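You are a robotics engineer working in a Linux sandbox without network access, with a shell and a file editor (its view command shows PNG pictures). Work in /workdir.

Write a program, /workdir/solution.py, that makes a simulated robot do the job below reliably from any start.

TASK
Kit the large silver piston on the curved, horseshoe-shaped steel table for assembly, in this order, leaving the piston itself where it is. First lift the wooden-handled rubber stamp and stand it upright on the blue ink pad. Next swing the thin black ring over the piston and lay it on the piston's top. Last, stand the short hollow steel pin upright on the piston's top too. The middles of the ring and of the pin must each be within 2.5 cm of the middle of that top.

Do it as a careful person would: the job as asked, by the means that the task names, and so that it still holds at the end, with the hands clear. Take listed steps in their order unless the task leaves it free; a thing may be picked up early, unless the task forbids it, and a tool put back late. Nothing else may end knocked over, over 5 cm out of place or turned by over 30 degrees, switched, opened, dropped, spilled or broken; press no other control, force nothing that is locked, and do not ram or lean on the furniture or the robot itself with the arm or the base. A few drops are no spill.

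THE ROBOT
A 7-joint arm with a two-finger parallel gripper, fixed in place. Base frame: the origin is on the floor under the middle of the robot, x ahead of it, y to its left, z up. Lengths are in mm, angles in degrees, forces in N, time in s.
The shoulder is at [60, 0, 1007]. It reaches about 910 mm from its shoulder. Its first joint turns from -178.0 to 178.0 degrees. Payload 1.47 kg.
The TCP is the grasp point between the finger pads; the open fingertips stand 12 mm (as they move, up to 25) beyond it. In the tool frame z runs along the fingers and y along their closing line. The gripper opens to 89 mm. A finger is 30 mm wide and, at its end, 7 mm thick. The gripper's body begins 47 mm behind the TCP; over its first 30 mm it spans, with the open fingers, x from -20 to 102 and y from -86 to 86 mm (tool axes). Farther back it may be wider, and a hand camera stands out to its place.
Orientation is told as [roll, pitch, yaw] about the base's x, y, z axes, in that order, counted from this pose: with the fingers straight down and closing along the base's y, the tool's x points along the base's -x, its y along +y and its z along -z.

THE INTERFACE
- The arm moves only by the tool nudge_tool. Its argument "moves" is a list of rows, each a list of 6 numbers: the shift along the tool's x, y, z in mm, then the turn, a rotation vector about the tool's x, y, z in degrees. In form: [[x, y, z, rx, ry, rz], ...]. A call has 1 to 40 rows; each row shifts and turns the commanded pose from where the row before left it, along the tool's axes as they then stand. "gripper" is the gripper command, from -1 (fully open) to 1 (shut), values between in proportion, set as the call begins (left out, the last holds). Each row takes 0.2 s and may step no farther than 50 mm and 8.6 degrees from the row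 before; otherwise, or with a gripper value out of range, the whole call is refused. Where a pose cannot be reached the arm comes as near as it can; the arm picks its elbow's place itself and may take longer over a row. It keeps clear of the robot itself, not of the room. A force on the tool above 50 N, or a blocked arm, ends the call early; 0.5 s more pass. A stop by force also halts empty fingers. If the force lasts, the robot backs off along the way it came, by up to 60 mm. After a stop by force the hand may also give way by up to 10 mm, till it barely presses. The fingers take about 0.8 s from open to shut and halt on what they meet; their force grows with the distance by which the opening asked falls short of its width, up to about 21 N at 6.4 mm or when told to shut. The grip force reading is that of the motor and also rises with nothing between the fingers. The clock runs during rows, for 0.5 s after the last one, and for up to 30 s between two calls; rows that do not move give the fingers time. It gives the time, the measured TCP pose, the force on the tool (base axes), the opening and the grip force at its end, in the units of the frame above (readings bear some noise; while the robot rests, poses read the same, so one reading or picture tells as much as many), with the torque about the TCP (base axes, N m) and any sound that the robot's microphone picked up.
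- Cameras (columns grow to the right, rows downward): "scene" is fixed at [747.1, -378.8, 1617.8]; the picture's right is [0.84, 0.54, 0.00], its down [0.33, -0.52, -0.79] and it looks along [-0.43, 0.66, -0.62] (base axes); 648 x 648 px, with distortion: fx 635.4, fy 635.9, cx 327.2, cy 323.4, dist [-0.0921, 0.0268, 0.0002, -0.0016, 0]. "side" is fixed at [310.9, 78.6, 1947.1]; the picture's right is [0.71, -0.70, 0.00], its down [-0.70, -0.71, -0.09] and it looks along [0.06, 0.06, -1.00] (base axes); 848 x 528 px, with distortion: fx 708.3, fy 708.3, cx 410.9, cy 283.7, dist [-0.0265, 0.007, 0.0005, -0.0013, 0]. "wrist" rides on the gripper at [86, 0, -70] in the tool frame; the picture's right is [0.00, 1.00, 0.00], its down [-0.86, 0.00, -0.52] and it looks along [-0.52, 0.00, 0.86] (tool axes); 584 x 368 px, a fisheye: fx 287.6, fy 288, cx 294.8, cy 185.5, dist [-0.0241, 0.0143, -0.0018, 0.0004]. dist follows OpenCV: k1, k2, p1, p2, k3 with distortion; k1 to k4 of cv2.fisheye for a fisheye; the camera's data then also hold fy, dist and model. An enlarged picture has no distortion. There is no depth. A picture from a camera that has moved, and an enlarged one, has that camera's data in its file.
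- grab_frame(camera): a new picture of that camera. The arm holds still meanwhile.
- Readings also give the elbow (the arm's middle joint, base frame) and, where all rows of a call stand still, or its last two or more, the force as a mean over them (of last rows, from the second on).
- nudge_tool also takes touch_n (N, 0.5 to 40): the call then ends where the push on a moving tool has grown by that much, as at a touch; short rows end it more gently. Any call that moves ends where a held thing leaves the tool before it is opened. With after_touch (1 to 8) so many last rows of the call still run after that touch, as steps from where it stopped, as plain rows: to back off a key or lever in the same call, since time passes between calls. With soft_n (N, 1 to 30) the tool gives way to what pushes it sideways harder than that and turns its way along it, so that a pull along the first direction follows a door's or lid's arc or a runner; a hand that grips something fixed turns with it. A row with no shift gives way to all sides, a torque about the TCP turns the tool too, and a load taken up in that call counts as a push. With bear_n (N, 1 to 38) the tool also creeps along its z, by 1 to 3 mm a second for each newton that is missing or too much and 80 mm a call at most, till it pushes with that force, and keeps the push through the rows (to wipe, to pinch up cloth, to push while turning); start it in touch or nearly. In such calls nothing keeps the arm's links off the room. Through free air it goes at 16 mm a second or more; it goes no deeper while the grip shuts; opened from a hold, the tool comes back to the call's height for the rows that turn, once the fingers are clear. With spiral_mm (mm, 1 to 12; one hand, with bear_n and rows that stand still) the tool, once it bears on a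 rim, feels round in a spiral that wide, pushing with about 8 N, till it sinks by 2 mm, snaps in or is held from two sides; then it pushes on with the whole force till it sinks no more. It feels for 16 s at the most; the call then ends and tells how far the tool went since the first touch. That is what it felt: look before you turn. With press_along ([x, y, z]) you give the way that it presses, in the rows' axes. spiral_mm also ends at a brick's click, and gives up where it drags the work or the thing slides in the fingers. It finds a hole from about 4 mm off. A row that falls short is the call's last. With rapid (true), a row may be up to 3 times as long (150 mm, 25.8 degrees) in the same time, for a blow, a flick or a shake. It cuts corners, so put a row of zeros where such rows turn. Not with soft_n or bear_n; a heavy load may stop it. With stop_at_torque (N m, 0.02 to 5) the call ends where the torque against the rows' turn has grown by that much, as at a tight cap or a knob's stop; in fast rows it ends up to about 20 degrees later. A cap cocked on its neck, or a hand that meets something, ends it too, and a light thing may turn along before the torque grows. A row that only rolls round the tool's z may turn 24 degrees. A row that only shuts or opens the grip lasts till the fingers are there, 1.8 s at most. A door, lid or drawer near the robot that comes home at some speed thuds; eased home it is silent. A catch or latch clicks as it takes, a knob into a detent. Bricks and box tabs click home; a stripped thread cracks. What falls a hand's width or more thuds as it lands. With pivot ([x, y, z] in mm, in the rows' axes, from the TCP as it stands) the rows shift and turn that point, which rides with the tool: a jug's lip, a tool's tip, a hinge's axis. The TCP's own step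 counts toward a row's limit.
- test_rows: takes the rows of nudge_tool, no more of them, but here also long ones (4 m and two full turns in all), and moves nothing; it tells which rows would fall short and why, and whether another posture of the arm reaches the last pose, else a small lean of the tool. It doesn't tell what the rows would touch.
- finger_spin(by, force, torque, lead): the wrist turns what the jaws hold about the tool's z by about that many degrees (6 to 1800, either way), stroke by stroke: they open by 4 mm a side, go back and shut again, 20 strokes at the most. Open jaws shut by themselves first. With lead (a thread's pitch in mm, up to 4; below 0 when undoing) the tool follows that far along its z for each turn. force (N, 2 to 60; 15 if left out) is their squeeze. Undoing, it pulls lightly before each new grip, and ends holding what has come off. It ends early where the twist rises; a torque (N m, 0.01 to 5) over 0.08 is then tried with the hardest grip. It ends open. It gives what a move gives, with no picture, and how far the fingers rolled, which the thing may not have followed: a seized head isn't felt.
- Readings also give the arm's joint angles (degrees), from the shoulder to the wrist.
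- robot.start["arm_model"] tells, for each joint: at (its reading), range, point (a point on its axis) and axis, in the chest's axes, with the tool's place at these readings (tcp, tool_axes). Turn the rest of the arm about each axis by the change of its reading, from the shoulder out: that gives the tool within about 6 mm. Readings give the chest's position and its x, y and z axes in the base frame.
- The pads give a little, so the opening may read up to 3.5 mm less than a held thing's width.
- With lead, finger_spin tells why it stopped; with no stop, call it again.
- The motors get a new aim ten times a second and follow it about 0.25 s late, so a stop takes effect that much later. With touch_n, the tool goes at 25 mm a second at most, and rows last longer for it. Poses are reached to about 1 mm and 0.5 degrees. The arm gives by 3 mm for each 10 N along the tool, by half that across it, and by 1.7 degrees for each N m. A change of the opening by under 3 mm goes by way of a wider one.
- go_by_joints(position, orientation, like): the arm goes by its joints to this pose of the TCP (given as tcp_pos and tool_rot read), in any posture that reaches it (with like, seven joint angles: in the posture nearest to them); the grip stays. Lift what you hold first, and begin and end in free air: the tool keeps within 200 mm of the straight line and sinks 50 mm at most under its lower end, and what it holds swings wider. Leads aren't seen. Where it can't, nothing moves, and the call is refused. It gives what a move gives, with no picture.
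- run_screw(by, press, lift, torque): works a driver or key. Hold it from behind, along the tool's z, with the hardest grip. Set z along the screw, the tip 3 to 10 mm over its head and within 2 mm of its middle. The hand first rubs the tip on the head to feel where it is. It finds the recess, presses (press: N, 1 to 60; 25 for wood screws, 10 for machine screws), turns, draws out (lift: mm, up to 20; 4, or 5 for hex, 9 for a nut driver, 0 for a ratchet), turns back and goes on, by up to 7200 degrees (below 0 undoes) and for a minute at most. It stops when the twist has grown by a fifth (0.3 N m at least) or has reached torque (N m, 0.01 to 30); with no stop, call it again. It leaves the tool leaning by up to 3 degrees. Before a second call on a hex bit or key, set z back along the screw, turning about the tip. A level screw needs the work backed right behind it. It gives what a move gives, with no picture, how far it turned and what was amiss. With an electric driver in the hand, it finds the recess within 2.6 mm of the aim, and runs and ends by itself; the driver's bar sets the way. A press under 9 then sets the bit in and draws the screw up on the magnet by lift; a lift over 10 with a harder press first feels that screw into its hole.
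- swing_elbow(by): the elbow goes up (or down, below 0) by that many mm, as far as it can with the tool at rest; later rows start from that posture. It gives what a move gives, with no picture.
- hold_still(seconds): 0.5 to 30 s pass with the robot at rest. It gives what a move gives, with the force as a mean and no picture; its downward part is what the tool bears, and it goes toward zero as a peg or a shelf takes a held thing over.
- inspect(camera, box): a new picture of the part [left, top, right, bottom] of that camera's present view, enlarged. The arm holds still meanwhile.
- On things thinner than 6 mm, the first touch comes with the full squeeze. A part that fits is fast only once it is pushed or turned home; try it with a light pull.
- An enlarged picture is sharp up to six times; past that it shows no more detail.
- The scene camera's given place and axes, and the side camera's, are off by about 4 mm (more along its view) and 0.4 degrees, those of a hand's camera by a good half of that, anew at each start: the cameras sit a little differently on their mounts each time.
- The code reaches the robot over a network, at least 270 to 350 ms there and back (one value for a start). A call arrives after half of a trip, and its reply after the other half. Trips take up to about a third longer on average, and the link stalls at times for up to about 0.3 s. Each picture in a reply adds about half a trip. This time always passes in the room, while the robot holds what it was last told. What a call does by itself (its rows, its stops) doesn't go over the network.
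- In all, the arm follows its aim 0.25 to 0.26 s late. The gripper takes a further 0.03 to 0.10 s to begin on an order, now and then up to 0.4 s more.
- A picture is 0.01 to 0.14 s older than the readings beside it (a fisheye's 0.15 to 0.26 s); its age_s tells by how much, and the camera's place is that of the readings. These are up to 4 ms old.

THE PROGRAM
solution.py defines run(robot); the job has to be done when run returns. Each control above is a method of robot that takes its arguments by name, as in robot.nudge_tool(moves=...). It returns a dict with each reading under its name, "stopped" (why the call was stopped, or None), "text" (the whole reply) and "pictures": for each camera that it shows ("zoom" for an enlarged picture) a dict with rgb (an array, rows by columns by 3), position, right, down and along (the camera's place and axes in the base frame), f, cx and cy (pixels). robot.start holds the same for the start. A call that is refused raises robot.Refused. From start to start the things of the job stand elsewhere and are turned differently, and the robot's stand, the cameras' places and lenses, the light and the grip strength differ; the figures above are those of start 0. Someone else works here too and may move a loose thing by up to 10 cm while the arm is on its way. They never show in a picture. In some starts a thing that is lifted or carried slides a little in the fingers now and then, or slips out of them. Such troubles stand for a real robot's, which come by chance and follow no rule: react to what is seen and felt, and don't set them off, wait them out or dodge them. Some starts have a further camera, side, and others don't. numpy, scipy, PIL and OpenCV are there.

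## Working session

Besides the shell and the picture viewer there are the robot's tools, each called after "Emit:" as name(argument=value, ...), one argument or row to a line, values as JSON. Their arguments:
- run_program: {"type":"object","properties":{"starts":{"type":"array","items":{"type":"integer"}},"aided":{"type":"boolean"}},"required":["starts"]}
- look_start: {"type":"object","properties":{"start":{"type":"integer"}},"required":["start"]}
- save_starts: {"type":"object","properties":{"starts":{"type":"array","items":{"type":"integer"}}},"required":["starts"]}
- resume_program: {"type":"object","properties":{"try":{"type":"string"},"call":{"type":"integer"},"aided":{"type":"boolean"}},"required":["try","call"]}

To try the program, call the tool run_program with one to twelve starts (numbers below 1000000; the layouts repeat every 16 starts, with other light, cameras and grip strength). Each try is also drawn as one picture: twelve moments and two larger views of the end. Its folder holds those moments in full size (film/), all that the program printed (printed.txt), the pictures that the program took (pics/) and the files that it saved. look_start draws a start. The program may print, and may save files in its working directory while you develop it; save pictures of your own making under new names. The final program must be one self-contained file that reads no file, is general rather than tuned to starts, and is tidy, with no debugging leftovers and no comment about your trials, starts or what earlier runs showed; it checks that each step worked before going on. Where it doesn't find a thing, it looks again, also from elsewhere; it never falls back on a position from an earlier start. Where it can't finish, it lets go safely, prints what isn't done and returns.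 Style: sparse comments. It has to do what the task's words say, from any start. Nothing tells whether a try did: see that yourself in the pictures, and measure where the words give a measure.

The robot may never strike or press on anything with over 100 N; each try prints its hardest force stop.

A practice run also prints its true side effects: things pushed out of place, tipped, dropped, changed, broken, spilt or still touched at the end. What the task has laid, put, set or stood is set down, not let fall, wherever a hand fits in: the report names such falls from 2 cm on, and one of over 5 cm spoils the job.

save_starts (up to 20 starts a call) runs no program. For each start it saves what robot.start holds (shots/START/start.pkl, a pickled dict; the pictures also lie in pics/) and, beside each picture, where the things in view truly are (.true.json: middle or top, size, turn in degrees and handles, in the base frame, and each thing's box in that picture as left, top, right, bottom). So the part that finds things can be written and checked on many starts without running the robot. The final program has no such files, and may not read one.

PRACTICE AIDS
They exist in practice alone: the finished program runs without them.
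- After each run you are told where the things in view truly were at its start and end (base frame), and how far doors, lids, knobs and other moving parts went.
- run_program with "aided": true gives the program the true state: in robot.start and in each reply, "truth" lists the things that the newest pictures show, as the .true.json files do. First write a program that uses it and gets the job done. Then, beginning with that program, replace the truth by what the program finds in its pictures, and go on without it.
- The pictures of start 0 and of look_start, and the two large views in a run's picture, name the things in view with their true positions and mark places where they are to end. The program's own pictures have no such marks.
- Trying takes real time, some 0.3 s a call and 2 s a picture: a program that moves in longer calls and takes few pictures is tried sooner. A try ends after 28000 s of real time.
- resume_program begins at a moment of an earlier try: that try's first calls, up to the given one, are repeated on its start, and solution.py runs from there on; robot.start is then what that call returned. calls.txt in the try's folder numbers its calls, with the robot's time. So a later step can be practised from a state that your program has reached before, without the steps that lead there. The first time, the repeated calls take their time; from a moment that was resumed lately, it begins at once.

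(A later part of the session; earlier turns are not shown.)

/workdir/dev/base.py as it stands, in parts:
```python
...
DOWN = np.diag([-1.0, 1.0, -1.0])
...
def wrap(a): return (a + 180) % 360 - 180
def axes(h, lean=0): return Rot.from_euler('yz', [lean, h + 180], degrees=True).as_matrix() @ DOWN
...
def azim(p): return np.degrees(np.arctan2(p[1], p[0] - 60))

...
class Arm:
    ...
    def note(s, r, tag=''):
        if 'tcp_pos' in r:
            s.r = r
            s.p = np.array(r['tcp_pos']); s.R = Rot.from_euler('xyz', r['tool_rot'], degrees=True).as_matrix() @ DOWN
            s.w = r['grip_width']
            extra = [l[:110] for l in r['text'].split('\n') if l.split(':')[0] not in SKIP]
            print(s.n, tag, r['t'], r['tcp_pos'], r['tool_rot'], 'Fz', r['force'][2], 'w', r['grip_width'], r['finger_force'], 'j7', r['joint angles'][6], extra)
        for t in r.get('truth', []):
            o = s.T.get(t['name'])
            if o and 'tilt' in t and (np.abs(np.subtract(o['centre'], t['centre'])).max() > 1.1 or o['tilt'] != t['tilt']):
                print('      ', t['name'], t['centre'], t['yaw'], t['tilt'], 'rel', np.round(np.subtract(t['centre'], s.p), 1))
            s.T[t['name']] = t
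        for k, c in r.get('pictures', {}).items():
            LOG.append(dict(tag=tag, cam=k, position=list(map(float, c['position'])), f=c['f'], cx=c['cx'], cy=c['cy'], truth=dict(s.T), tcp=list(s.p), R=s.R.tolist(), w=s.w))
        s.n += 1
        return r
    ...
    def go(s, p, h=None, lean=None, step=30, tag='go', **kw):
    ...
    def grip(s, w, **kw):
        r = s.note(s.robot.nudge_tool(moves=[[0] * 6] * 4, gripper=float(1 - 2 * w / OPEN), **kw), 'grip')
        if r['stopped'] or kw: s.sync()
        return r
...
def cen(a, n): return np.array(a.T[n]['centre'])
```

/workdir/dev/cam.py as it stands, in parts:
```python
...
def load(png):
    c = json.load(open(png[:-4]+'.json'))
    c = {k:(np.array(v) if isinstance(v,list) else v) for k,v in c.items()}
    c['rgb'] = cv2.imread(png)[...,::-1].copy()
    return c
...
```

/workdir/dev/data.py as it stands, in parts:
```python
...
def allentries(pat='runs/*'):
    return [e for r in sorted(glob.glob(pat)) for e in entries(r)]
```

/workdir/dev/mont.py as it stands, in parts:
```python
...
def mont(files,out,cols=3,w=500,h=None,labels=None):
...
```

View /workdir/view/m.png

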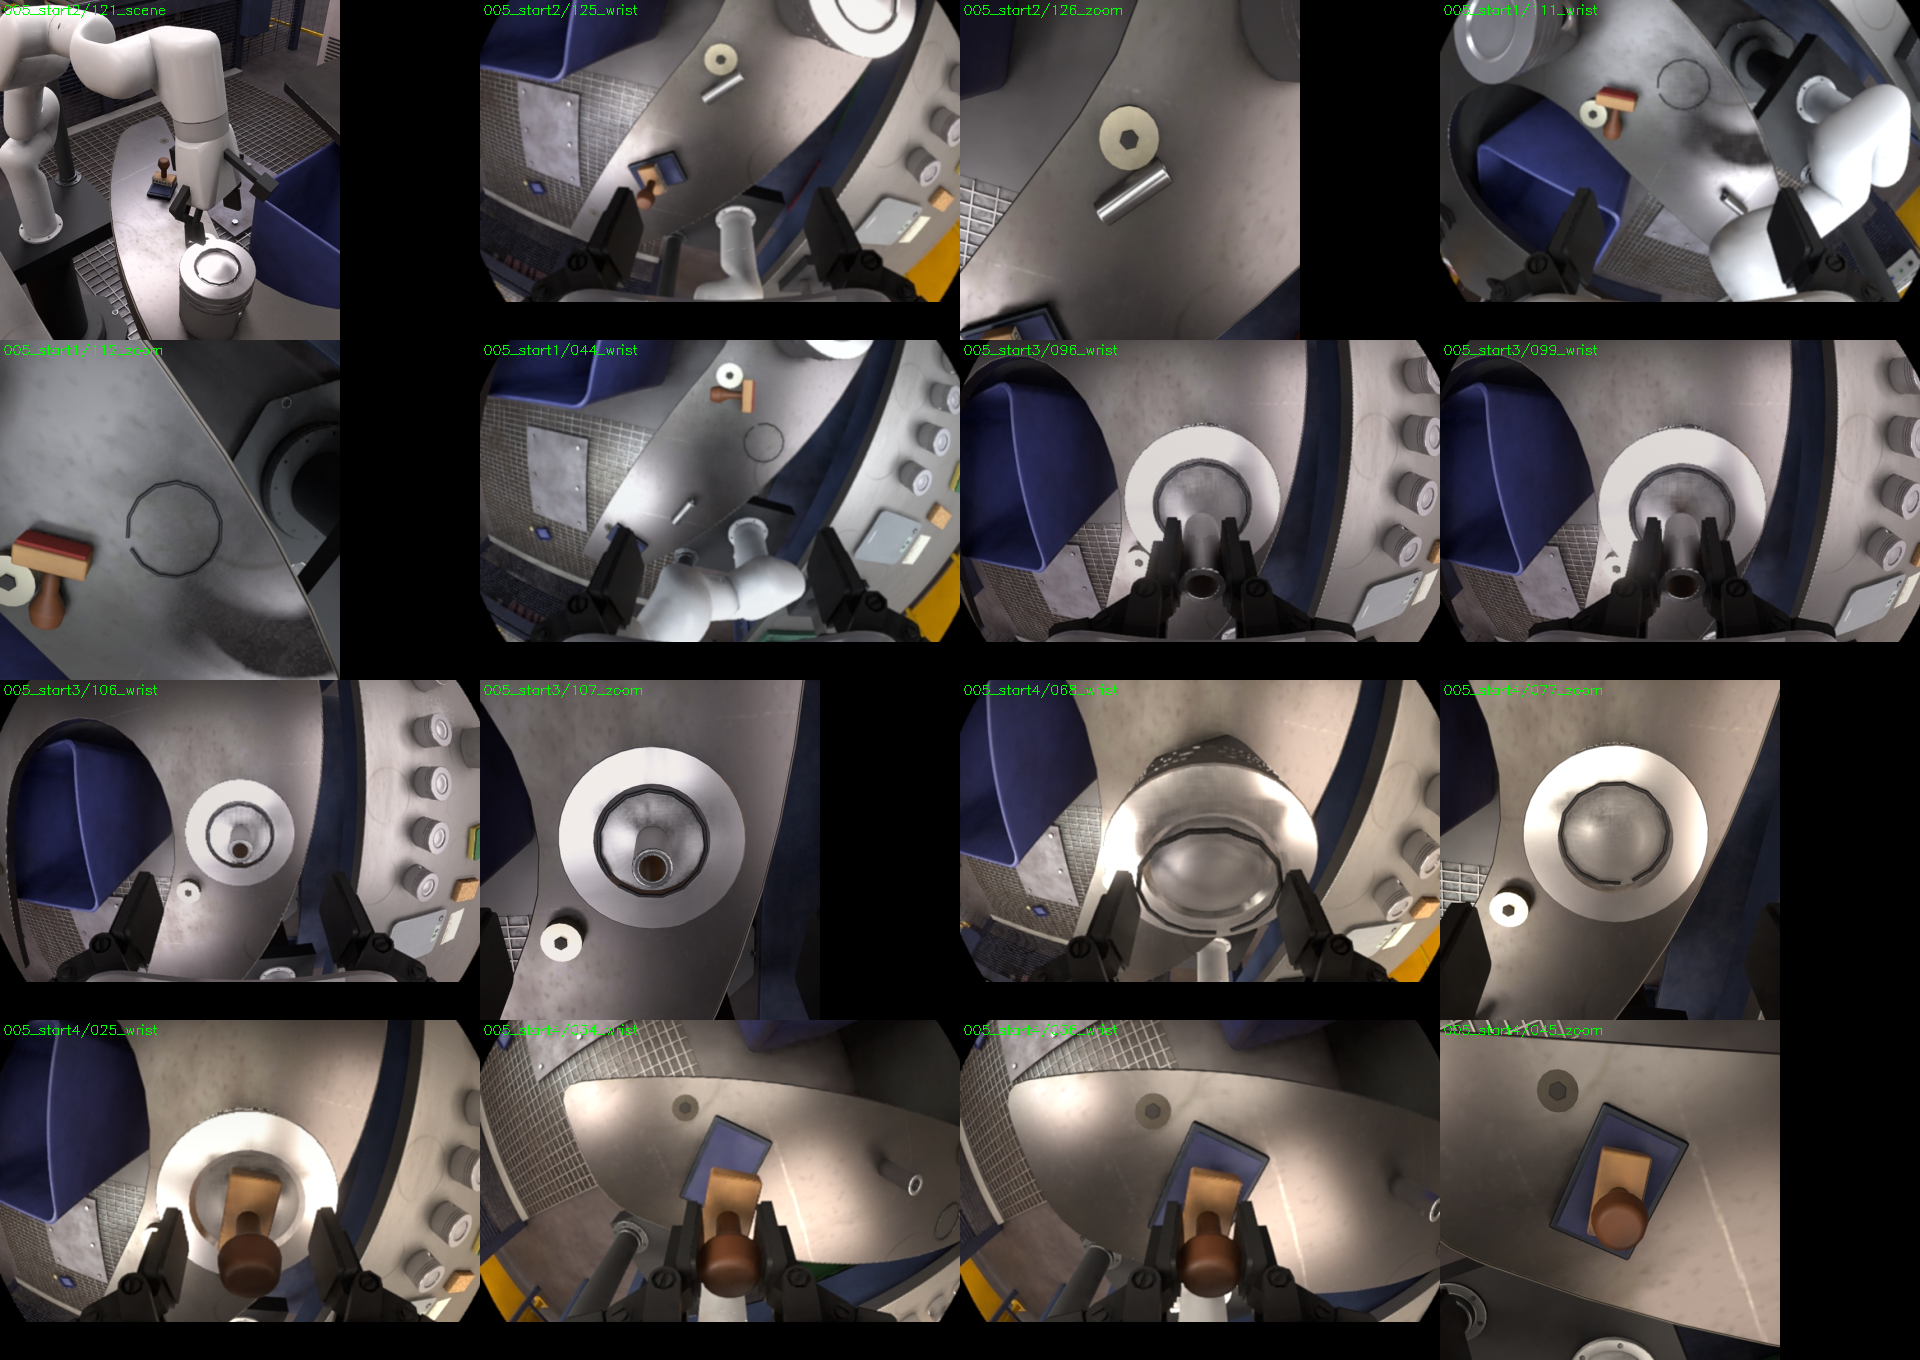

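```bash
cd /workdir; cat dev/base.py | sed "s/'j7', r\['joint angles'\]\[6\], extra/r['joint angles'], r['elbow'], [e for e in extra if 'mean' not in e]/; s/'Fz', r\['force'\]\[2\], 'w', r\['grip_width'\], r\['finger_force'\], //" > solution.py; cat >> solution.py <<'EOF'

import sys
def run(robot):
    sys.stdout = open('out.txt', 'w')
    a = Arm(robot)
    def joints(p, h, lean, tag):
        az = azim(p)
        like = [az, -20, 0, 90, 0, 110, float(wrap(az - h))]
        rpy = Rot.from_matrix(axes(h, lean) @ DOWN).as_euler('xyz', degrees=True)
        try:
            a.note(robot.go_by_joints(position=list(map(float, p)), orientation=list(map(float, rpy)), like=like), tag)
            a.cp, a.cR, a.h, a.lean = np.array(p, float), axes(h, lean), h, lean
        except robot.Refused as e:
            print('refused', tag, e)
    joints([360, -100, 1230], azim([360, -100]), 0, 'joints')
    for p, lean in (([100, 330, 1190], 0), ([615, 105, 1200], 10), ([190, 176, 1150], 10), ([190, 176, 1060], 10), ([190, 176, 1150], 10), ([450, 100, 1130], 0)):
        a.go(p, azim(p), lean)
        if abs(a.r['joint angles'][2]) > 5:
            a.note(robot.swing_elbow(by=100), 'swing')
    for p in ([300, 180, 1100], [450, 130, 1100]):
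        a.go(p, azim(p), 0)
        for dh in (0, 45, 90, 135, -90, -135):
            out = []
            for lean in (-35, 50, 62):
                q = np.array([*p[:2], 975.])
                rows = a.rows(q, a.h + dh, lean, 40)
                out.append(robot.test_rows(moves=rows[:40])['text'][:90].replace('would fall short', ''))
            print(p, dh, out)
    joints([200, 180, 1150], azim([200, 180]), 0, 'joints')
    joints([615, 105, 1220], azim([615, 105]), 15, 'joints')
    joints([615, 105, 1220], azim([615, 105]), 62, 'joints')
    sys.stdout.close()
EOF
```

```text
(no output)
```

Emit:
run_program(
  starts=[1],
  aided=true,
)

```text
start 1: the program ran to its end; ended at 55 s after 53 calls; force stops 0; side effects: none; picture: runs/006_start1/film.png
truly, at the start (base frame, mm): rubber stamp middle [615.0, 105.0, 1103.0], turned 0.0 degrees; ink pad middle [94.0, 329.0, 951.0], turned 62.0 degrees; piston ring middle [393.0, 108.0, 947.0], turned 43.0 degrees; large piston middle [615.0, 105.0, 1007.0], turned 25.0 degrees; piston pin middle [207.0, 218.0, 975.0], turned -175.0 degrees; small piston middle [450.0, -310.0, 932.0], turned -10.0 degrees; small piston middle [565.0, -315.0, 932.0], turned -3.0 degrees; parts scale middle [250.0, -380.0, 909.0], turned 0.0 degrees; gauge plunger middle [-10.0, -340.0, 1122.0], slid to -0.0 (shut 0.0, open 28.0)
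truly, at the end (base frame, mm): rubber stamp middle [615.0, 105.0, 1103.0], turned 0.0 degrees; ink pad middle [94.0, 329.0, 951.0], turned 62.0 degrees; piston ring middle [393.0, 108.0, 947.0], turned 43.0 degrees; large piston middle [615.0, 105.0, 1007.0], turned 25.0 degrees; piston pin middle [207.0, 218.0, 975.0], turned -175.0 degrees
truly, parts that move: gauge plunger slides from 0 (shut) to 28 (open) mm: -0 at the start, -0 to -0 on the way, -0 at the end
```

```bash
cd /workdir; cat runs/006_start1/out.txt | cut -c1-330
```

```text
0 start 0.0 [358.6, -113.9, 1223.9] [0.0, 0.0, 0.0] [-106.7, -43.6, 41.1, 92.7, 31.2, 119.0, 121.9] [143.7, 154.0, 1246.7] []
       small piston [565.0, -315.0, 932.0] -3.0 0 rel [ 206.4 -201.1 -291.9]
1 joints 3.3 [360.5, -100.2, 1230.5] [0.2, -0.1, 161.7] [-18.9, -22.0, 0.4, 94.1, 0.0, 108.0, -0.3] [0.9, 20.5, 1296.3] []
       small piston [450.0, -310.0, 932.0] -10.0 0 rel [  89.5 -209.8 -298.5]
       small piston [565.0, -315.0, 932.0] -3.0 0 rel [ 204.5 -214.8 -298.5]
2 go 7.6 [99.9, 330.6, 1189.3] [0.2, -0.3, -96.9] [14.7, -36.5, 40.3, 100.5, 23.4, 107.6, -26.7] [-84.1, 0.1, 1268.0] []
3 swing 9.2 [100.1, 330.3, 1188.8] [0.1, -0.2, -97.0] [48.7, -25.7, 23.2, 102.0, 9.9, 101.9, -11.2] [-8.3, -49.2, 1291.4] ['out of reach, approached as far as the arm can: row 1']
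4 go 14.0 [614.5, 104.4, 1199.5] [-0.1, 9.9, -169.3] [17.2, 16.4, -9.2, 60.1, 3.0, 93.8, -1.6] [189.7, 33.7, 1270.1] []
5 swing 15.2 [614.5, 104.4, 1199.3] [-0.1, 9.9, -169.2] [17.2, 16.4, -9.1, 60.2, 3.0, 93.7, -1.7] [190.8, 31.3, 1273.5] ['out of reach, approached as far as the arm can: row 1']
6 go 19.2 [189.6, 175.3, 1149.4] [0.1, 10.2, -126.4] [37.1, -56.3, 6.7, 130.5, 7.7, 95.5, -10.8] [-116.5, -124.5, 1214.4] []
7 swing 20.5 [190.0, 175.3, 1149.6] [0.0, 10.2, -126.5] [37.1, -56.2, 6.7, 130.4, 7.7, 95.5, -10.8] [-115.0, -123.6, 1213.4] ['out of reach, approached as far as the arm can: row 1']
8 go 22.0 [189.9, 176.3, 1059.5] [0.0, 10.1, -126.4] [38.6, -63.4, 7.8, 148.5, 8.9, 84.7, -10.9] [-132.3, -145.5, 1184.1] []
9 swing 23.1 [189.9, 176.4, 1059.8] [0.0, 10.2, -126.5] [38.6, -63.5, 7.8, 148.4, 8.9, 84.7, -10.8] [-131.8, -142.8, 1184.1] ['out of reach, approached as far as the arm can: row 1']
10 go 24.6 [190.0, 175.7, 1150.3] [0.0, 10.2, -126.5] [37.6, -56.1, 6.5, 130.3, 7.5, 95.5, -10.4] [-112.0, -124.4, 1213.1] []
11 swing 25.8 [189.8, 175.9, 1149.9] [0.0, 10.2, -126.5] [37.6, -56.1, 6.5, 130.3, 7.5, 95.5, -10.4] [-112.0, -124.4, 1213.1] ['out of reach, approached as far as the arm can: row 1']
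12 go 28.7 [450.7, 99.1, 1129.9] [-0.2, -0.1, -165.6] [20.0, -13.3, -5.0, 104.1, -1.0, 89.2, 0.8] [45.6, -9.5, 1303.7] []
13 go 30.8 [299.6, 179.4, 1099.4] [0.1, 0.3, -143.2] [31.0, -34.5, 4.1, 126.1, 2.2, 88.1, -2.5] [-47.4, -59.6, 1279.8] []
[300, 180, 1100] 0 ['every row is in reach', ': row 8 (row 8: joint 4 at its end (1 is at the shoulder); short by 15.0 m', ': row 8, 9 (row 8: joint 2, 4 at its end (1 is at the shoulder); short by ']
[300, 180, 1100] 45 ['every row is in reach', 'every row is in reach', 'every row is in reach']
[300, 180, 1100] 90 ['every row is in reach', 'every row is in reach', 'every row is in reach']
[300, 180, 1100] 135 ['every row is in reach', 'every row is in reach', 'every row is in reach']
[300, 180, 1100] -90 ['every row is in reach', 'every row is in reach', 'every row is in reach']
[300, 180, 1100] -135 ['every row is in reach', 'every row is in reach', 'every row is in reach']
14 go 39.8 [449.8, 130.2, 1098.6] [0.0, -0.2, -161.6] [22.3, -12.7, -3.3, 108.7, -0.7, 84.2, 0.7] [45.5, -8.4, 1303.1] []
[450, 130, 1100] 0 ['every row is in reach', 'every row is in reach', 'every row is in reach']
[450, 130, 1100] 45 ['every row is in reach', 'every row is in reach', 'every row is in reach']
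[450, 130, 1100] 90 ['every row is in reach', 'every row is in reach', 'every row is in reach']
[450, 130, 1100] 135 ['every row is in reach', 'every row is in reach', 'every row is in reach']
[450, 130, 1100] -90 ['every row is in reach', 'every row is in reach', 'every row is in reach']
[450, 130, 1100] -135 ['every row is in reach', 'every row is in reach', 'every row is in reach']
15 joints 48.5 [199.6, 179.8, 1150.3] [0.2, 0.2, -127.8] [22.6, -47.5, 14.6, 122.7, 10.8, 103.3, -17.1] [-112.0, -57.7, 1242.2] []
16 joints 51.5 [614.5, 105.7, 1220.8] [-0.2, 15.0, -169.4] [9.2, 12.1, 2.0, 64.1, -0.4, 88.8, 0.4] [171.5, 19.5, 1282.4] []
17 joints 54.6 [615.0, 104.6, 1219.8] [-0.6, 62.0, -169.6] [75.7, -33.1, -54.5, 119.8, -66.6, 26.9, 46.3] [68.4, -142.6, 1268.8] []
```

```bash
cd /workdir; sed -n 46,50p runs/005_start10/calls.txt; cat dev/base.py > solution.py; cat >> solution.py <<'EOF'

import sys
def run(robot):
    sys.stdout = open('out.txt', 'w')
    a = Arm(robot)
    a.note(robot.grab_frame(camera='wrist'))
    def rel(): print('   REL', a.r['t'], np.round(cen(a, 'piston ring') - a.p, 1), a.T['piston ring']['tilt'], a.w)
    a.go(a.cp + [0, 0, 20], step=5); rel()
    for k in range(4):
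        a.go(a.cp + [0, 0, 0.1]); rel()
    for k in range(6):
        a.go(a.cp + [0, 0, 20], step=10); rel()
        if a.w < 60: break
    for k in range(10):
        if a.w < 60: break
        a.go(a.cp + [(-1) ** (k + 1) * 60, 0, 0], a.h + (-1) ** k * 21, step=(10, 10, 10, 10, 20, 20, 30, 30, 30, 30)[k]); rel()
    sys.stdout.close()
EOF
```

```text
46 64.8 s nudge_tool
47 65.2 s grab_frame
48 67.4 s nudge_tool
49 69.0 s nudge_tool
50 69.4 s grab_frame
```

Emit:
resume_program(
  try="005_start10",
  call=48,
  aided=true,
)

```text
start 10: the program ran to its end; ended at 83 s after 13 calls; force stops 0; side effects: piston ring was dropped, not set down; piston ring was let fall 32 cm into its place; picture: runs/007_start10/film.png
truly, at the start (base frame, mm): rubber stamp middle [665.0, 105.0, 1103.0], turned 0.0 degrees; ink pad middle [187.0, 332.0, 951.0], turned 99.0 degrees; piston ring middle [471.0, 111.0, 947.0], turned 49.0 degrees; large piston middle [665.0, 105.0, 1007.0], turned 25.0 degrees; piston pin middle [190.0, 201.0, 975.0], turned 135.0 degrees
truly, at the end (base frame, mm): rubber stamp middle [189.0, 331.0, 993.0], turned 59.0 degrees; ink pad middle [187.0, 332.0, 951.0], turned 99.0 degrees; piston ring middle [119.0, 63.0, 140.0], turned 95.0 degrees; large piston middle [665.0, 105.0, 1007.0], turned 25.0 degrees; piston pin middle [190.0, 201.0, 975.0], turned 135.0 degrees
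```

Emit:
resume_program(
  try="005_start9",
  call=48,
  aided=true,
)

```text
start 9: the program ran to its end; ended at 79 s after 13 calls; force stops 0; side effects: piston ring was dropped, not set down; piston ring was let fall 11 cm into its place; picture: runs/008_start9/film.png
truly, at the start (base frame, mm): rubber stamp middle [665.0, 105.0, 1103.0], turned 0.0 degrees; ink pad middle [275.0, 174.0, 951.0], turned -177.0 degrees; piston ring middle [467.0, 154.0, 947.0], turned 166.0 degrees; large piston middle [665.0, 105.0, 1007.0], turned 25.0 degrees; piston pin middle [473.0, 56.0, 975.0], turned 179.0 degrees; gauge plunger middle [40.0, -340.0, 1122.0], slid to -0.0 (shut 0.0, open 28.0); small piston middle [500.0, -310.0, 932.0], turned -10.0 degrees; parts scale middle [300.0, -380.0, 909.0], turned 0.0 degrees
truly, at the end (base frame, mm): rubber stamp middle [275.0, 174.0, 993.0], turned 30.0 degrees; ink pad middle [275.0, 174.0, 951.0], turned -177.0 degrees; piston ring middle [563.0, 104.0, 950.0], turned -95.0 degrees; large piston middle [665.0, 105.0, 1007.0], turned 25.0 degrees; piston pin middle [473.0, 56.0, 975.0], turned 179.0 degrees
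truly, parts that move: gauge plunger slides from 0 (shut) to 28 (open) mm: -0 at the start, -0 to -0 on the way, -0 at the end
```

```bash
cd /workdir; for r in runs/007* runs/008*; do echo $r; grep -E "REL|left" $r/out.txt | cut -c1-160; done
```

```text
runs/007_start10
   REL 69.0 [  0.4  -0.3 -15.7] 0 75.5
   REL 70.0 [ -0.5  -0.4 -15.4] 0 75.5
   REL 71.0 [ -0.5  -0.4 -15.5] 0 75.5
   REL 72.1 [ -0.5  -0.4 -15.5] 0 75.5
   REL 73.2 [ -0.5  -0.4 -15.5] 0 75.5
   REL 74.4 [ -0.1   0.3 -15.5] 0 75.5
   REL 75.6 [ -0.1   0.8 -15.6] 0 75.5
   REL 76.9 [ -0.3   0.4 -15.3] 0 75.5
   REL 78.2 [  0.2   0.6 -15.2] 0 75.5
   REL 79.4 [ -0.2   0.5 -14.9] 0 75.5
   REL 80.6 [ -0.1  -0.3 -15.9] 0 75.5
13 go 82.7 [424.6, 112.1, 1099.7] [-0.4, 0.1, 129.3] Fz 0.6 w 10.8 2.1 j7 56.5 ['heard: thud', 'stopped in row 6: the held thing left the tool; the commanded po
   REL 82.7 [-309.6  -75.1 -838.7] 144 10.8
runs/008_start9
   REL 65.8 [ -1.   -1.1 -15.1] 0 75.6
   REL 66.8 [ -1.   -1.1 -15.2] 0 75.6
   REL 67.8 [ -1.   -1.1 -15.2] 0 75.6
   REL 68.9 [ -1.   -1.1 -15.2] 0 75.6
   REL 69.9 [ -0.5  -1.2 -15.4] 0 75.6
   REL 71.1 [ -0.8  -1.7 -15.2] 0 75.6
   REL 72.3 [ -1.2  -0.7 -15.1] 0 75.6
   REL 73.6 [ -0.5  -1.3 -15.2] 0 75.6
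   REL 74.8 [ -0.7  -1.4 -15.1] 0 75.6
   REL 76.1 [ -0.5  -1.3 -14.9] 0 75.6
   REL 77.3 [ -0.4  -1.9 -15.8] 1 75.6
13 go 78.8 [447.2, 154.3, 1097.5] [-0.1, 0.0, -127.6] Fz 0.8 w 16.0 2.1 j7 -29.9 ['heard: thud', 'stopped in row 4: the held thing left the tool; the commanded 
   REL 78.8 [ 119.8  -49.3 -136.5] 158 16.0
```

```bash
cd /workdir; grep -n "w 75\.[0-9] 2" runs/005_start3/printed.txt | head -1 | cut -c1-60;  cat dev/base.py > solution.py; cat >> solution.py <<'EOF'

import sys
def run(robot):
    sys.stdout = open('out.txt', 'w')
    a = Arm(robot)
    a.note(robot.grab_frame(camera='wrist'))
    def rel(): print('   REL', a.r['t'], a.p, np.round(cen(a, 'piston ring') - a.p, 1), a.T['piston ring']['tilt'], a.w, a.r['finger_force'])
    a.grip(73); rel()
    a.go(a.cp + [0, 0, 20], step=5); rel()
    a.go(a.cp + [0, 0, 100], step=10); rel()
    for k in range(8):
        if a.w < 74: break
        a.go(a.cp + [10, 0, 0], step=10); rel()
    for k in range(6):
        if a.w < 74: break
        a.go(a.cp + [(-1) ** (k + 1) * 90, 0, 0], a.h + (-1) ** k * 21, step=(10, 10, 30, 30, 45, 45)[k]); rel()
    a.note(robot.hold_still(seconds=2)); rel()
    sys.stdout.close()
EOF
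```

```text
(no output)
```

Emit:
resume_program(
  try="005_start9",
  call=47,
  aided=true,
)

```text
start 9: the program ran to its end; ended at 76 s after 9 calls; force stops 0; side effects: piston ring was dropped, not set down; piston ring was let fall 11 cm into its place; picture: runs/009_start9/film.png
truly, at the start (base frame, mm): rubber stamp middle [665.0, 105.0, 1103.0], turned 0.0 degrees; ink pad middle [275.0, 174.0, 951.0], turned -177.0 degrees; piston ring middle [467.0, 154.0, 947.0], turned 166.0 degrees; large piston middle [665.0, 105.0, 1007.0], turned 25.0 degrees; piston pin middle [473.0, 56.0, 975.0], turned 179.0 degrees; gauge plunger middle [40.0, -340.0, 1122.0], slid to -0.0 (shut 0.0, open 28.0); small piston middle [500.0, -310.0, 932.0], turned -10.0 degrees; parts scale middle [300.0, -380.0, 909.0], turned 0.0 degrees
truly, at the end (base frame, mm): rubber stamp middle [275.0, 174.0, 993.0], turned 30.0 degrees; ink pad middle [275.0, 174.0, 951.0], turned -177.0 degrees; piston ring middle [505.0, 148.0, 947.0], turned 177.0 degrees; large piston middle [665.0, 105.0, 1007.0], turned 25.0 degrees; piston pin middle [473.0, 56.0, 975.0], turned 179.0 degrees
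truly, parts that move: gauge plunger slides from 0 (shut) to 28 (open) mm: -0 at the start, -0 to -0 on the way, -0 at the end
```

Emit:
resume_program(
  try="005_start3",
  call=47,
  aided=true,
)

```text
start 3: the program ran to its end; ended at 91 s after 19 calls; force stops 0; side effects: piston ring is still touched; picture: runs/010_start3/film.png
truly, at the start (base frame, mm): rubber stamp middle [665.0, 105.0, 1103.0], turned 0.0 degrees; ink pad middle [229.0, 262.0, 951.0], turned -46.0 degrees; piston ring middle [442.0, 178.0, 947.0], turned 130.0 degrees; large piston middle [665.0, 105.0, 1007.0], turned 25.0 degrees; piston pin middle [376.0, 290.0, 975.0], turned 31.0 degrees
truly, at the end (base frame, mm): rubber stamp middle [230.0, 263.0, 993.0], turned 47.0 degrees; ink pad middle [229.0, 262.0, 951.0], turned -46.0 degrees; piston ring middle [522.0, 179.0, 1064.0], turned 130.0 degrees; large piston middle [665.0, 105.0, 1007.0], turned 25.0 degrees; piston pin middle [376.0, 290.0, 975.0], turned 31.0 degrees
```

```bash
cd /workdir; for r in runs/009* runs/010*; do echo $r; grep -E "REL|left" $r/out.txt | cut -c1-160; done
```

```text
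runs/009_start9
   REL 64.1 [467.9 155.8 962.3] [ -0.9  -0.8 -15.3] 0 75.7 8.1
   REL 65.8 [467.5 153.9 977.2] [ -0.5  -0.9 -15.2] 0 75.7 7.6
   REL 68.6 [ 466.8  155.1 1078. ] [ -0.8  -1.1 -15. ] 0 75.7 7.5
   REL 69.7 [ 477.5  155.1 1077.7] [ -0.5  -1.1 -14.7] 0 75.7 8.1
   REL 70.7 [ 486.8  154.6 1078.2] [ -0.8  -1.6 -15.2] 0 75.7 7.9
   REL 71.7 [ 496.5  155.1 1078.2] [ -1.5  -1.1 -21.2] 4 74.1 2.6
8 go 72.7 [496.7, 155.4, 1078.2] [-0.2, -0.1, -134.8] Fz -0.6 w 72.7 0.0 j7 -25.5 ['heard: thud', 'stopped in row 1: the held thing left the tool; the commanded
   REL 72.7 [ 496.7  155.4 1078.2] [   8.3   -7.4 -131.2] 0 72.7 0.0
   REL 75.5 [ 496.3  155.  1078. ] [   8.7   -7.  -131. ] 0 72.7 0.1
runs/010_start3
   REL 63.3 [443.5 177.9 962.4] [ -1.5  -0.9 -15.4] 0 74.7 6.2
   REL 64.9 [443.2 178.9 979.6] [ -1.2  -0.9 -15.6] 0 74.7 5.3
   REL 67.7 [ 439.8  176.7 1077.7] [ -1.8  -0.7 -15.7] 0 74.7 4.7
   REL 68.8 [ 450.8  177.2 1076.6] [ -1.8  -0.2 -15.6] 0 74.7 4.8
   REL 69.8 [ 462.3  178.  1077.9] [ -1.3  -1.  -14.9] 0 74.7 5.9
   REL 70.9 [ 471.7  178.3 1078.8] [ -1.7  -0.3 -14.8] 0 74.7 5.2
   REL 72.2 [ 481.3  178.2 1078.4] [ -1.3  -1.2 -15.4] 0 74.7 4.8
   REL 73.2 [ 491.4  179.4 1078.2] [ -1.4  -0.4 -15.2] 0 74.7 5.3
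   REL 74.2 [ 501.   179.4 1078.7] [ -1.   -0.4 -14.7] 0 74.7 5.5
   REL 75.2 [ 509.4  178.7 1078.2] [ -1.4  -0.7 -15.2] 0 74.7 5.2
   REL 76.3 [ 521.6  177.7 1077.3] [ -1.6  -0.7 -15.3] 0 74.7 5.2
   REL 78.9 [ 431.2  177.3 1077.6] [ -1.2  -1.3 -15.6] 0 74.7 4.8
   REL 81.5 [ 522.4  177.8 1078.1] [ -1.4  -0.8 -15.1] 0 74.7 5.4
   REL 83.1 [ 431.2  177.9 1077.7] [ -1.2  -0.9 -14.7] 0 74.7 5.2
   REL 84.6 [ 523.5  177.4 1077.9] [ -1.5  -0.4 -15.9] 0 74.7 5.4
   REL 86.2 [ 434.6  176.6 1077.7] [ -0.6  -1.6 -15.7] 0 74.7 4.9
   REL 87.8 [ 523.2  179.7 1079.1] [ -1.2  -0.7 -15.1] 0 74.7 5.0
   REL 90.7 [ 522.9  179.2 1079.3] [ -0.9  -0.2 -15.3] 0 74.7 5.2
```

```bash
cd /workdir; cat > dev/vision.py <<'EOF'
from dataclasses import dataclass, replace

import cv2
import numpy as np
from scipy.spatial.transform import Rotation


# ---------------------------------------------------------------- shapes

def turn(axis, degrees):
    return Rotation.from_euler(axis, degrees, degrees=True).as_matrix()


def lathe(*profile):
    a = np.linspace(0, 2 * np.pi, 40, endpoint=False)
    return np.vstack([np.c_[r * np.cos(a), r * np.sin(a), np.full(len(a), z)] for r, z in profile])


def block(length, width, *heights):
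    return np.array([(x * length / 2, y * width / 2, z) for x in (-1, 1) for y in (-1, 1) for z in heights])


WOOD, BLUE = 1, -1
# Convex parts with their tint, from the foot up.
PARTS = {
    'piston': [(lathe((60.2, 125)), 0), (lathe((37.3, 125)), 0)],
    'pad': [(block(90, 60, 1, 12), 0), (block(80, 50, 13), BLUE)],
    'ring': [(lathe((36.5, 2)), 0), (lathe((33, 2)), 0)],
    'pin': [(lathe((10, 0), (10, 60)), 0), (lathe((10, 60)), 0), (lathe((6.4, 60)), 0)],
    'bolt': [(lathe((20, 0), (20, 16)), 0), (lathe((20, 16)), 0), (lathe((6, 16)), 0)],
    'stamp': [(block(54, 30, 4, 22), WOOD), (block(53, 29, 22), WOOD), (lathe((7, 22), (7.5, 44)), WOOD),
              (lathe((9, 44), (14, 52), (14, 56), (12.5, 66), (9, 70)), WOOD)],
}
# The point on each thing's axis whose place is estimated, above its foot.
MARK = {'piston': 125, 'pad': 13, 'ring': 2, 'pin': 60, 'bolt': 16, 'stamp': 56}
# Ways to rest: the turn from upright, the mark's place on the axis, its height and the period of the yaw.
RESTS = {
    'piston': {'up': (np.eye(3), 125, 125, 0)},
    'pad': {'up': (np.eye(3), 13, 13, 180)},
    'ring': {'up': (np.eye(3), 2, 2, 0)},
    'bolt': {'up': (np.eye(3), 16, 16, 0)},
    'pin': {'up': (np.eye(3), 60, 60, 0), 'side': (turn('y', 90), 30, 11, 180)},
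    'stamp': {'up': (np.eye(3), 56, 56, 180), 'side': (turn('zy', [90, 91]), 56, 14.5, 360),
              'end': (turn('y', 104), 56, 14.5, 360)},
}


@dataclass
class Thing:
    kind: str
    xy: np.ndarray
    floor: float
    yaw: float = 0.0
    rest: str = 'up'
    score: float = 0.0

    @property
    def mark(self):
        return np.array([*self.xy, self.floor + RESTS[self.kind][self.rest][2]])

    @property
    def axes(self):
        return turn('z', self.yaw) @ RESTS[self.kind][self.rest][0]

    def at(self, points):
        return (np.asarray(points) - [0, 0, RESTS[self.kind][self.rest][1]]) @ self.axes.T + self.mark

    def parts(self):
        parts = PARTS[self.kind]
        if self.rest != 'up':
            parts = [(points, tint) for points, tint in parts if np.ptp(points[:, 2]) > 0]
        return [(self.at(points), tint) for points, tint in parts]


# ---------------------------------------------------------------- vision

class View:
    def __init__(self, picture):
        self.cam = picture
        self.eye = np.asarray(picture['position'], float)
        self.axes = np.array([picture['right'], picture['down'], picture['along']], float)
        self.log = np.log(np.asarray(picture['rgb'], np.float32) + 10)
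        grey = self.log.mean(2)
        self.valid = np.ones(grey.shape, np.uint8)
        warmth = self.log[..., 0] - self.log[..., 2]
        self.cast = float(np.median(warmth[grey > np.log(30)]))

    def project(self, points):
        cam = self.cam
        x, y, z = np.moveaxis((np.asarray(points) - self.eye) @ self.axes.T, -1, 0)
        k = cam.get('dist', np.zeros(5))
        r = np.hypot(x, y) + 1e-9
        angle = np.arctan2(r, z)
        if cam.get('model') == 'fisheye':
            scale = angle * (1 + k[0] * angle ** 2 + k[1] * angle ** 4 + k[2] * angle ** 6 + k[3] * angle ** 8) / r
            a, b = x * scale, y * scale
        else:
            depth = np.maximum(z, r / 2)
            x, y = x / depth, y / depth
            r2 = x * x + y * y
            scale = 1 + k[0] * r2 + k[1] * r2 ** 2 + k[4] * r2 ** 3
            a = x * scale + 2 * k[2] * x * y + k[3] * (r2 + 2 * x * x)
            b = y * scale + 2 * k[3] * x * y + k[2] * (r2 + 2 * y * y)
        return np.stack([cam['cx'] + cam['f'] * a, cam['cy'] + cam.get('fy', cam['f']) * b], -1)

    def hide(self, solids):
        for points in solids:
            outline = cv2.convexHull(np.clip(self.project(points), -5000, 5000).astype(np.int32))
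            cv2.fillConvexPoly(self.valid, outline, 0)

    def plan(self, centre, half, step):
        """Edge directions, tint and visibility on the level square round centre."""
        n = int(round(half / step))
        grid = np.arange(-n, n + 1) * step
        x, y = np.meshgrid(grid + centre[0], grid + centre[1])
        uv = self.project(np.dstack([x, y, np.full_like(x, centre[2])])).astype(np.float32)
        pixel = np.linalg.norm(self.eye - centre) / self.cam['f']
        image = cv2.GaussianBlur(self.log, (0, 0), 0.4 * step / pixel) if step > 1.3 * pixel else self.log
        image = cv2.remap(image, uv, None, cv2.INTER_CUBIC, borderMode=cv2.BORDER_REPLICATE)
        seen = cv2.erode(cv2.remap(self.valid, uv, None, cv2.INTER_NEAREST), np.ones((5, 5), np.uint8)) > 0
        warmth = image[..., 0] - image[..., 2] - self.cast
        tint = np.sign(warmth) * np.clip((np.abs(warmth) - 0.15) / 0.25, 0, 1)
        return np.dstack([edge_field(image, seen), tint]).astype(np.float32) * seen[..., None], seen


def edge_field(image, seen=None):
    """Gradient direction at twice its angle, so of either sign; of length 1 on clear edges."""
    image = cv2.GaussianBlur(image, (0, 0), 0.8)
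    gx = np.atleast_3d(cv2.Sobel(image, cv2.CV_32F, 1, 0, scale=1 / 8))
    gy = np.atleast_3d(cv2.Sobel(image, cv2.CV_32F, 0, 1, scale=1 / 8))
    xx, yy, xy = (gx * gx).mean(2), (gy * gy).mean(2), (gx * gy).mean(2)
    noise = 0.25 ** 2 if seen is None or not seen.any() else max(0.012 ** 2, 4 * np.percentile((xx + yy)[seen], 35))
    return np.dstack([xx - yy, 2 * xy]) / (xx + yy + noise)[..., None]


def sketch(thing, eye, step):
    """The template of a thing on the plan through its mark; with no eye, of its top from straight above."""
    mark, shapes = thing.mark, []
    for points, tint in thing.parts():
        if eye is not None:
            points = eye + (points - eye) * (eye[2] - mark[2]) / np.maximum(eye[2] - points[:, 2:], 5)
        elif points[:, 2].max() < mark[2] - 5:
            continue
        shapes.append(((points[:, :2] - mark[:2]) / step, tint))
    n = int(max(np.abs(points).max() for points, _ in shapes) + 4 + 6 / step)
    fine = 3
    image = np.zeros((fine * (2 * n + 1),) * 2, np.float32)
    colour = np.zeros_like(image)
    for level, (points, tint) in enumerate(shapes):
        outline = cv2.convexHull(np.round(((points + n) * fine + 1) * 16).astype(np.int32))
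        cv2.fillConvexPoly(image, outline, level + 1, shift=4)
        cv2.fillConvexPoly(colour, outline, tint, shift=4)
    image, colour = (cv2.resize(a, (2 * n + 1,) * 2, interpolation=cv2.INTER_AREA) for a in (image, colour))
    edges = edge_field(image)
    edges /= np.linalg.norm(edges, axis=2).sum()
    if colour.any():
        inside = (colour != 0).astype(np.uint8)
        halo = cv2.dilate(inside, np.ones((2 * int(6 / step) + 1,) * 2, np.uint8)) - inside
        colour = colour / inside.sum() - np.sign(colour.sum()) * halo / halo.sum()
        edges, colour = edges * 0.6, colour * 0.4
    return np.dstack([edges, colour]).astype(np.float32)


def respond(plan, template):
    return sum(cv2.filter2D(plan[..., c], -1, template[..., c], borderType=cv2.BORDER_CONSTANT)
               for c in range(3) if template[..., c].any())


def fit(view, thing, reach=8, step=0.6, twist=(0,)):
    """The best match of the thing's outline in one view, within reach of where it is thought to be."""
    period = RESTS[thing.kind][thing.rest][3]
    turned = [replace(thing, yaw=thing.yaw + d) for d in (twist if period else (0,))]
    templates = [sketch(t, view.eye, step) for t in turned]
    m, n = int(reach / step), max(len(t) for t in templates) // 2
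    plan, _ = view.plan(thing.mark, (m + n) * step, step)
    best = replace(thing, score=-1)
    for t, template in zip(turned, templates):
        cut = n - len(template) // 2
        scores = cv2.matchTemplate(plan[cut:len(plan) - cut, cut:len(plan) - cut], template, cv2.TM_CCORR)
        row, col = np.unravel_index(scores.argmax(), scores.shape)
        if scores[row, col] > best.score:
            best = replace(t, xy=thing.xy + (np.array([col, row]) - m) * step, score=float(scores[row, col]))
    return best
EOF
cat > dev/ev1.py <<'EOF'
import sys; sys.path.insert(0,'dev')
from vision import *; from data import *; from mont import mont
NAMES={'stamp':'rubber stamp','pad':'ink pad','ring':'piston ring','pin':'piston pin','piston':'large piston'}
def true(e,kind):
    t=e['truth'][NAMES[kind]]; c=t['centre']
    fl={'stamp':c[2]-35,'pad':945,'ring':c[2]-2,'pin':c[2]-30,'piston':945}[kind]
    return Thing(kind,np.array(c[:2],float),fl,t['yaw'])
def overlay(v,t,half=70,crop=True):
    im=np.ascontiguousarray(v.cam['rgb'][...,::-1]); s=2
    im=cv2.resize(im,None,fx=s,fy=s,interpolation=cv2.INTER_CUBIC)
    for p,_ in t.parts():
        h=cv2.convexHull(((v.project(p)+.5)*s*16-8).astype(np.int32)); cv2.polylines(im,[h],True,(0,255,0),1,cv2.LINE_AA,4)
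    if not crop: return im
    uv=np.vstack([v.project(p) for p,_ in t.parts()])*s; c=(uv.min(0)+uv.max(0))/2; r=np.ptp(uv,axis=0).max()*.65
    return cv2.getRectSubPix(im,(int(2*r),int(2*r)),tuple(map(float,c)))
EOF
python3 - <<'EOF'
import sys; sys.path.insert(0,'dev')
from ev1 import *
E=[e for e in allentries('runs/005*') if not e['run'].endswith(('t1','t11'))]
ims=[];labs=[]
for kind,tags in (('stamp',['hover rubber stamp','near rubber stamp','survey large piston']),('piston',['hover rubber stamp','survey large piston','carry piston ring']),('pad',['survey ink pad','carry rubber stamp']),('ring',['survey piston ring','hover piston ring','near piston ring']),('pin',['survey piston pin','hover piston pin','near piston pin'])):
  for tag in tags:
    for cam in ('wrist','zoom'):
        out=[]
        for e in E:
            if e['tag']==tag and e['cam']==cam:
                v=View(load(e['file'])); t=true(e,kind); f=fit(v,t,10,twist=(-6,-3,0,3,6))
                d=np.array(e['R']).T@[*(f.xy-t.xy),0]; out.append([d[0],d[1],f.score])
                if len(out)==2 and (cam=='zoom' and 'survey' not in tag or kind=='pad' and cam=='zoom'): ims.append(overlay(v,f)); labs.append(tag)
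        if out:
            o=np.array(out); print(f'{kind:7}{tag:22}{cam:6} n={len(o)} mean',o.mean(0).round(2),'sd',o.std(0).round(2),'maxerr',np.abs(o[:,:2]).max(0).round(1),'minscore',o[:,2].min().round(2))
c=load('runs/002_start0/pics/025_zoom.png'); v=View(c); t=fit(v,Thing('stamp',np.array([615.,105]),1068),15); ims.append(overlay(v,t)); labs.append('side')
mont(ims,'view/m.png',3,560,labels=labs)
EOF
```

```text
stamp  hover rubber stamp    wrist  n=10 mean [0.5  0.16 0.83] sd [1.32 1.51 0.03] maxerr [2.2 2.7] minscore 0.76
stamp  hover rubber stamp    zoom   n=10 mean [0.46 0.45 0.84] sd [1.35 1.68 0.02] maxerr [2.2 3.3] minscore 0.8
stamp  near rubber stamp     wrist  n=10 mean [0.55 0.35 0.8 ] sd [1.37 1.56 0.05] maxerr [2.3 2.6] minscore 0.69
stamp  survey large piston   wrist  n=10 mean [0.92 0.09 0.83] sd [1.72 1.57 0.02] maxerr [3.  2.8] minscore 0.79
stamp  survey large piston   zoom   n=10 mean [0.67 0.53 0.85] sd [1.46 1.65 0.02] maxerr [2.3 3.4] minscore 0.79
piston hover rubber stamp    wrist  n=10 mean [ 0.77 -0.36  0.73] sd [1.53 1.75 0.13] maxerr [3.3 2.9] minscore 0.53
piston hover rubber stamp    zoom   n=10 mean [ 0.83 -0.06  0.71] sd [1.75 1.93 0.12] maxerr [3.1 3. ] minscore 0.57
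piston survey large piston   wrist  n=10 mean [ 0.46 -0.    0.74] sd [1.73 1.57 0.12] maxerr [3.3 2.9] minscore 0.56
piston survey large piston   zoom   n=10 mean [-0.11  0.2   0.73] sd [1.63 1.96 0.13] maxerr [2.6 4.2] minscore 0.57
piston carry piston ring     wrist  n=12 mean [-1.18  0.59  0.47] sd [4.36 1.91 0.18] maxerr [13.6  3.5] minscore 0.0
pad    survey ink pad        wrist  n=10 mean [ 1.59 -0.08  0.83] sd [1.69 1.82 0.03] maxerr [3.8 3.7] minscore 0.77
pad    survey ink pad        zoom   n=10 mean [1.25 0.32 0.85] sd [1.71 2.06 0.03] maxerr [3.4 3.6] minscore 0.76
pad    carry rubber stamp    wrist  n=10 mean [2.64 0.36 0.46] sd [2.49 1.75 0.05] maxerr [6.4 3. ] minscore 0.36
ring   survey piston ring    wrist  n=10 mean [ 1.61 -0.16  0.73] sd [1.91 1.95 0.07] maxerr [4.2 3.5] minscore 0.59
ring   survey piston ring    zoom   n=10 mean [1.22 0.43 0.86] sd [1.93 1.84 0.02] maxerr [4.1 3.5] minscore 0.83
ring   hover piston ring     wrist  n=12 mean [1.79 0.6  0.74] sd [1.87 1.96 0.08] maxerr [4.  4.5] minscore 0.58
ring   hover piston ring     zoom   n=12 mean [1.88 1.07 0.86] sd [1.74 1.9  0.02] maxerr [3.7 4.5] minscore 0.82
ring   near piston ring      wrist  n=12 mean [2.44 0.4  0.69] sd [1.94 1.7  0.06] maxerr [4.5 3. ] minscore 0.58
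pin    survey piston pin     wrist  n=10 mean [ 1.19 -0.01  0.8 ] sd [1.58 1.81 0.03] maxerr [3.4 3.5] minscore 0.75
pin    survey piston pin     zoom   n=10 mean [0.52 0.75 0.8 ] sd [1.67 1.91 0.02] maxerr [3.  3.8] minscore 0.77
pin    hover piston pin      wrist  n=11 mean [1.4  0.1  0.77] sd [1.42 1.74 0.05] maxerr [2.9 2.8] minscore 0.7
pin    hover piston pin      zoom   n=11 mean [0.91 0.49 0.76] sd [1.53 1.87 0.05] maxerr [2.8 4. ] minscore 0.69
pin    near piston pin       wrist  n=11 mean [1.37 0.32 0.73] sd [1.61 1.53 0.06] maxerr [3.8 3.2] minscore 0.65
```

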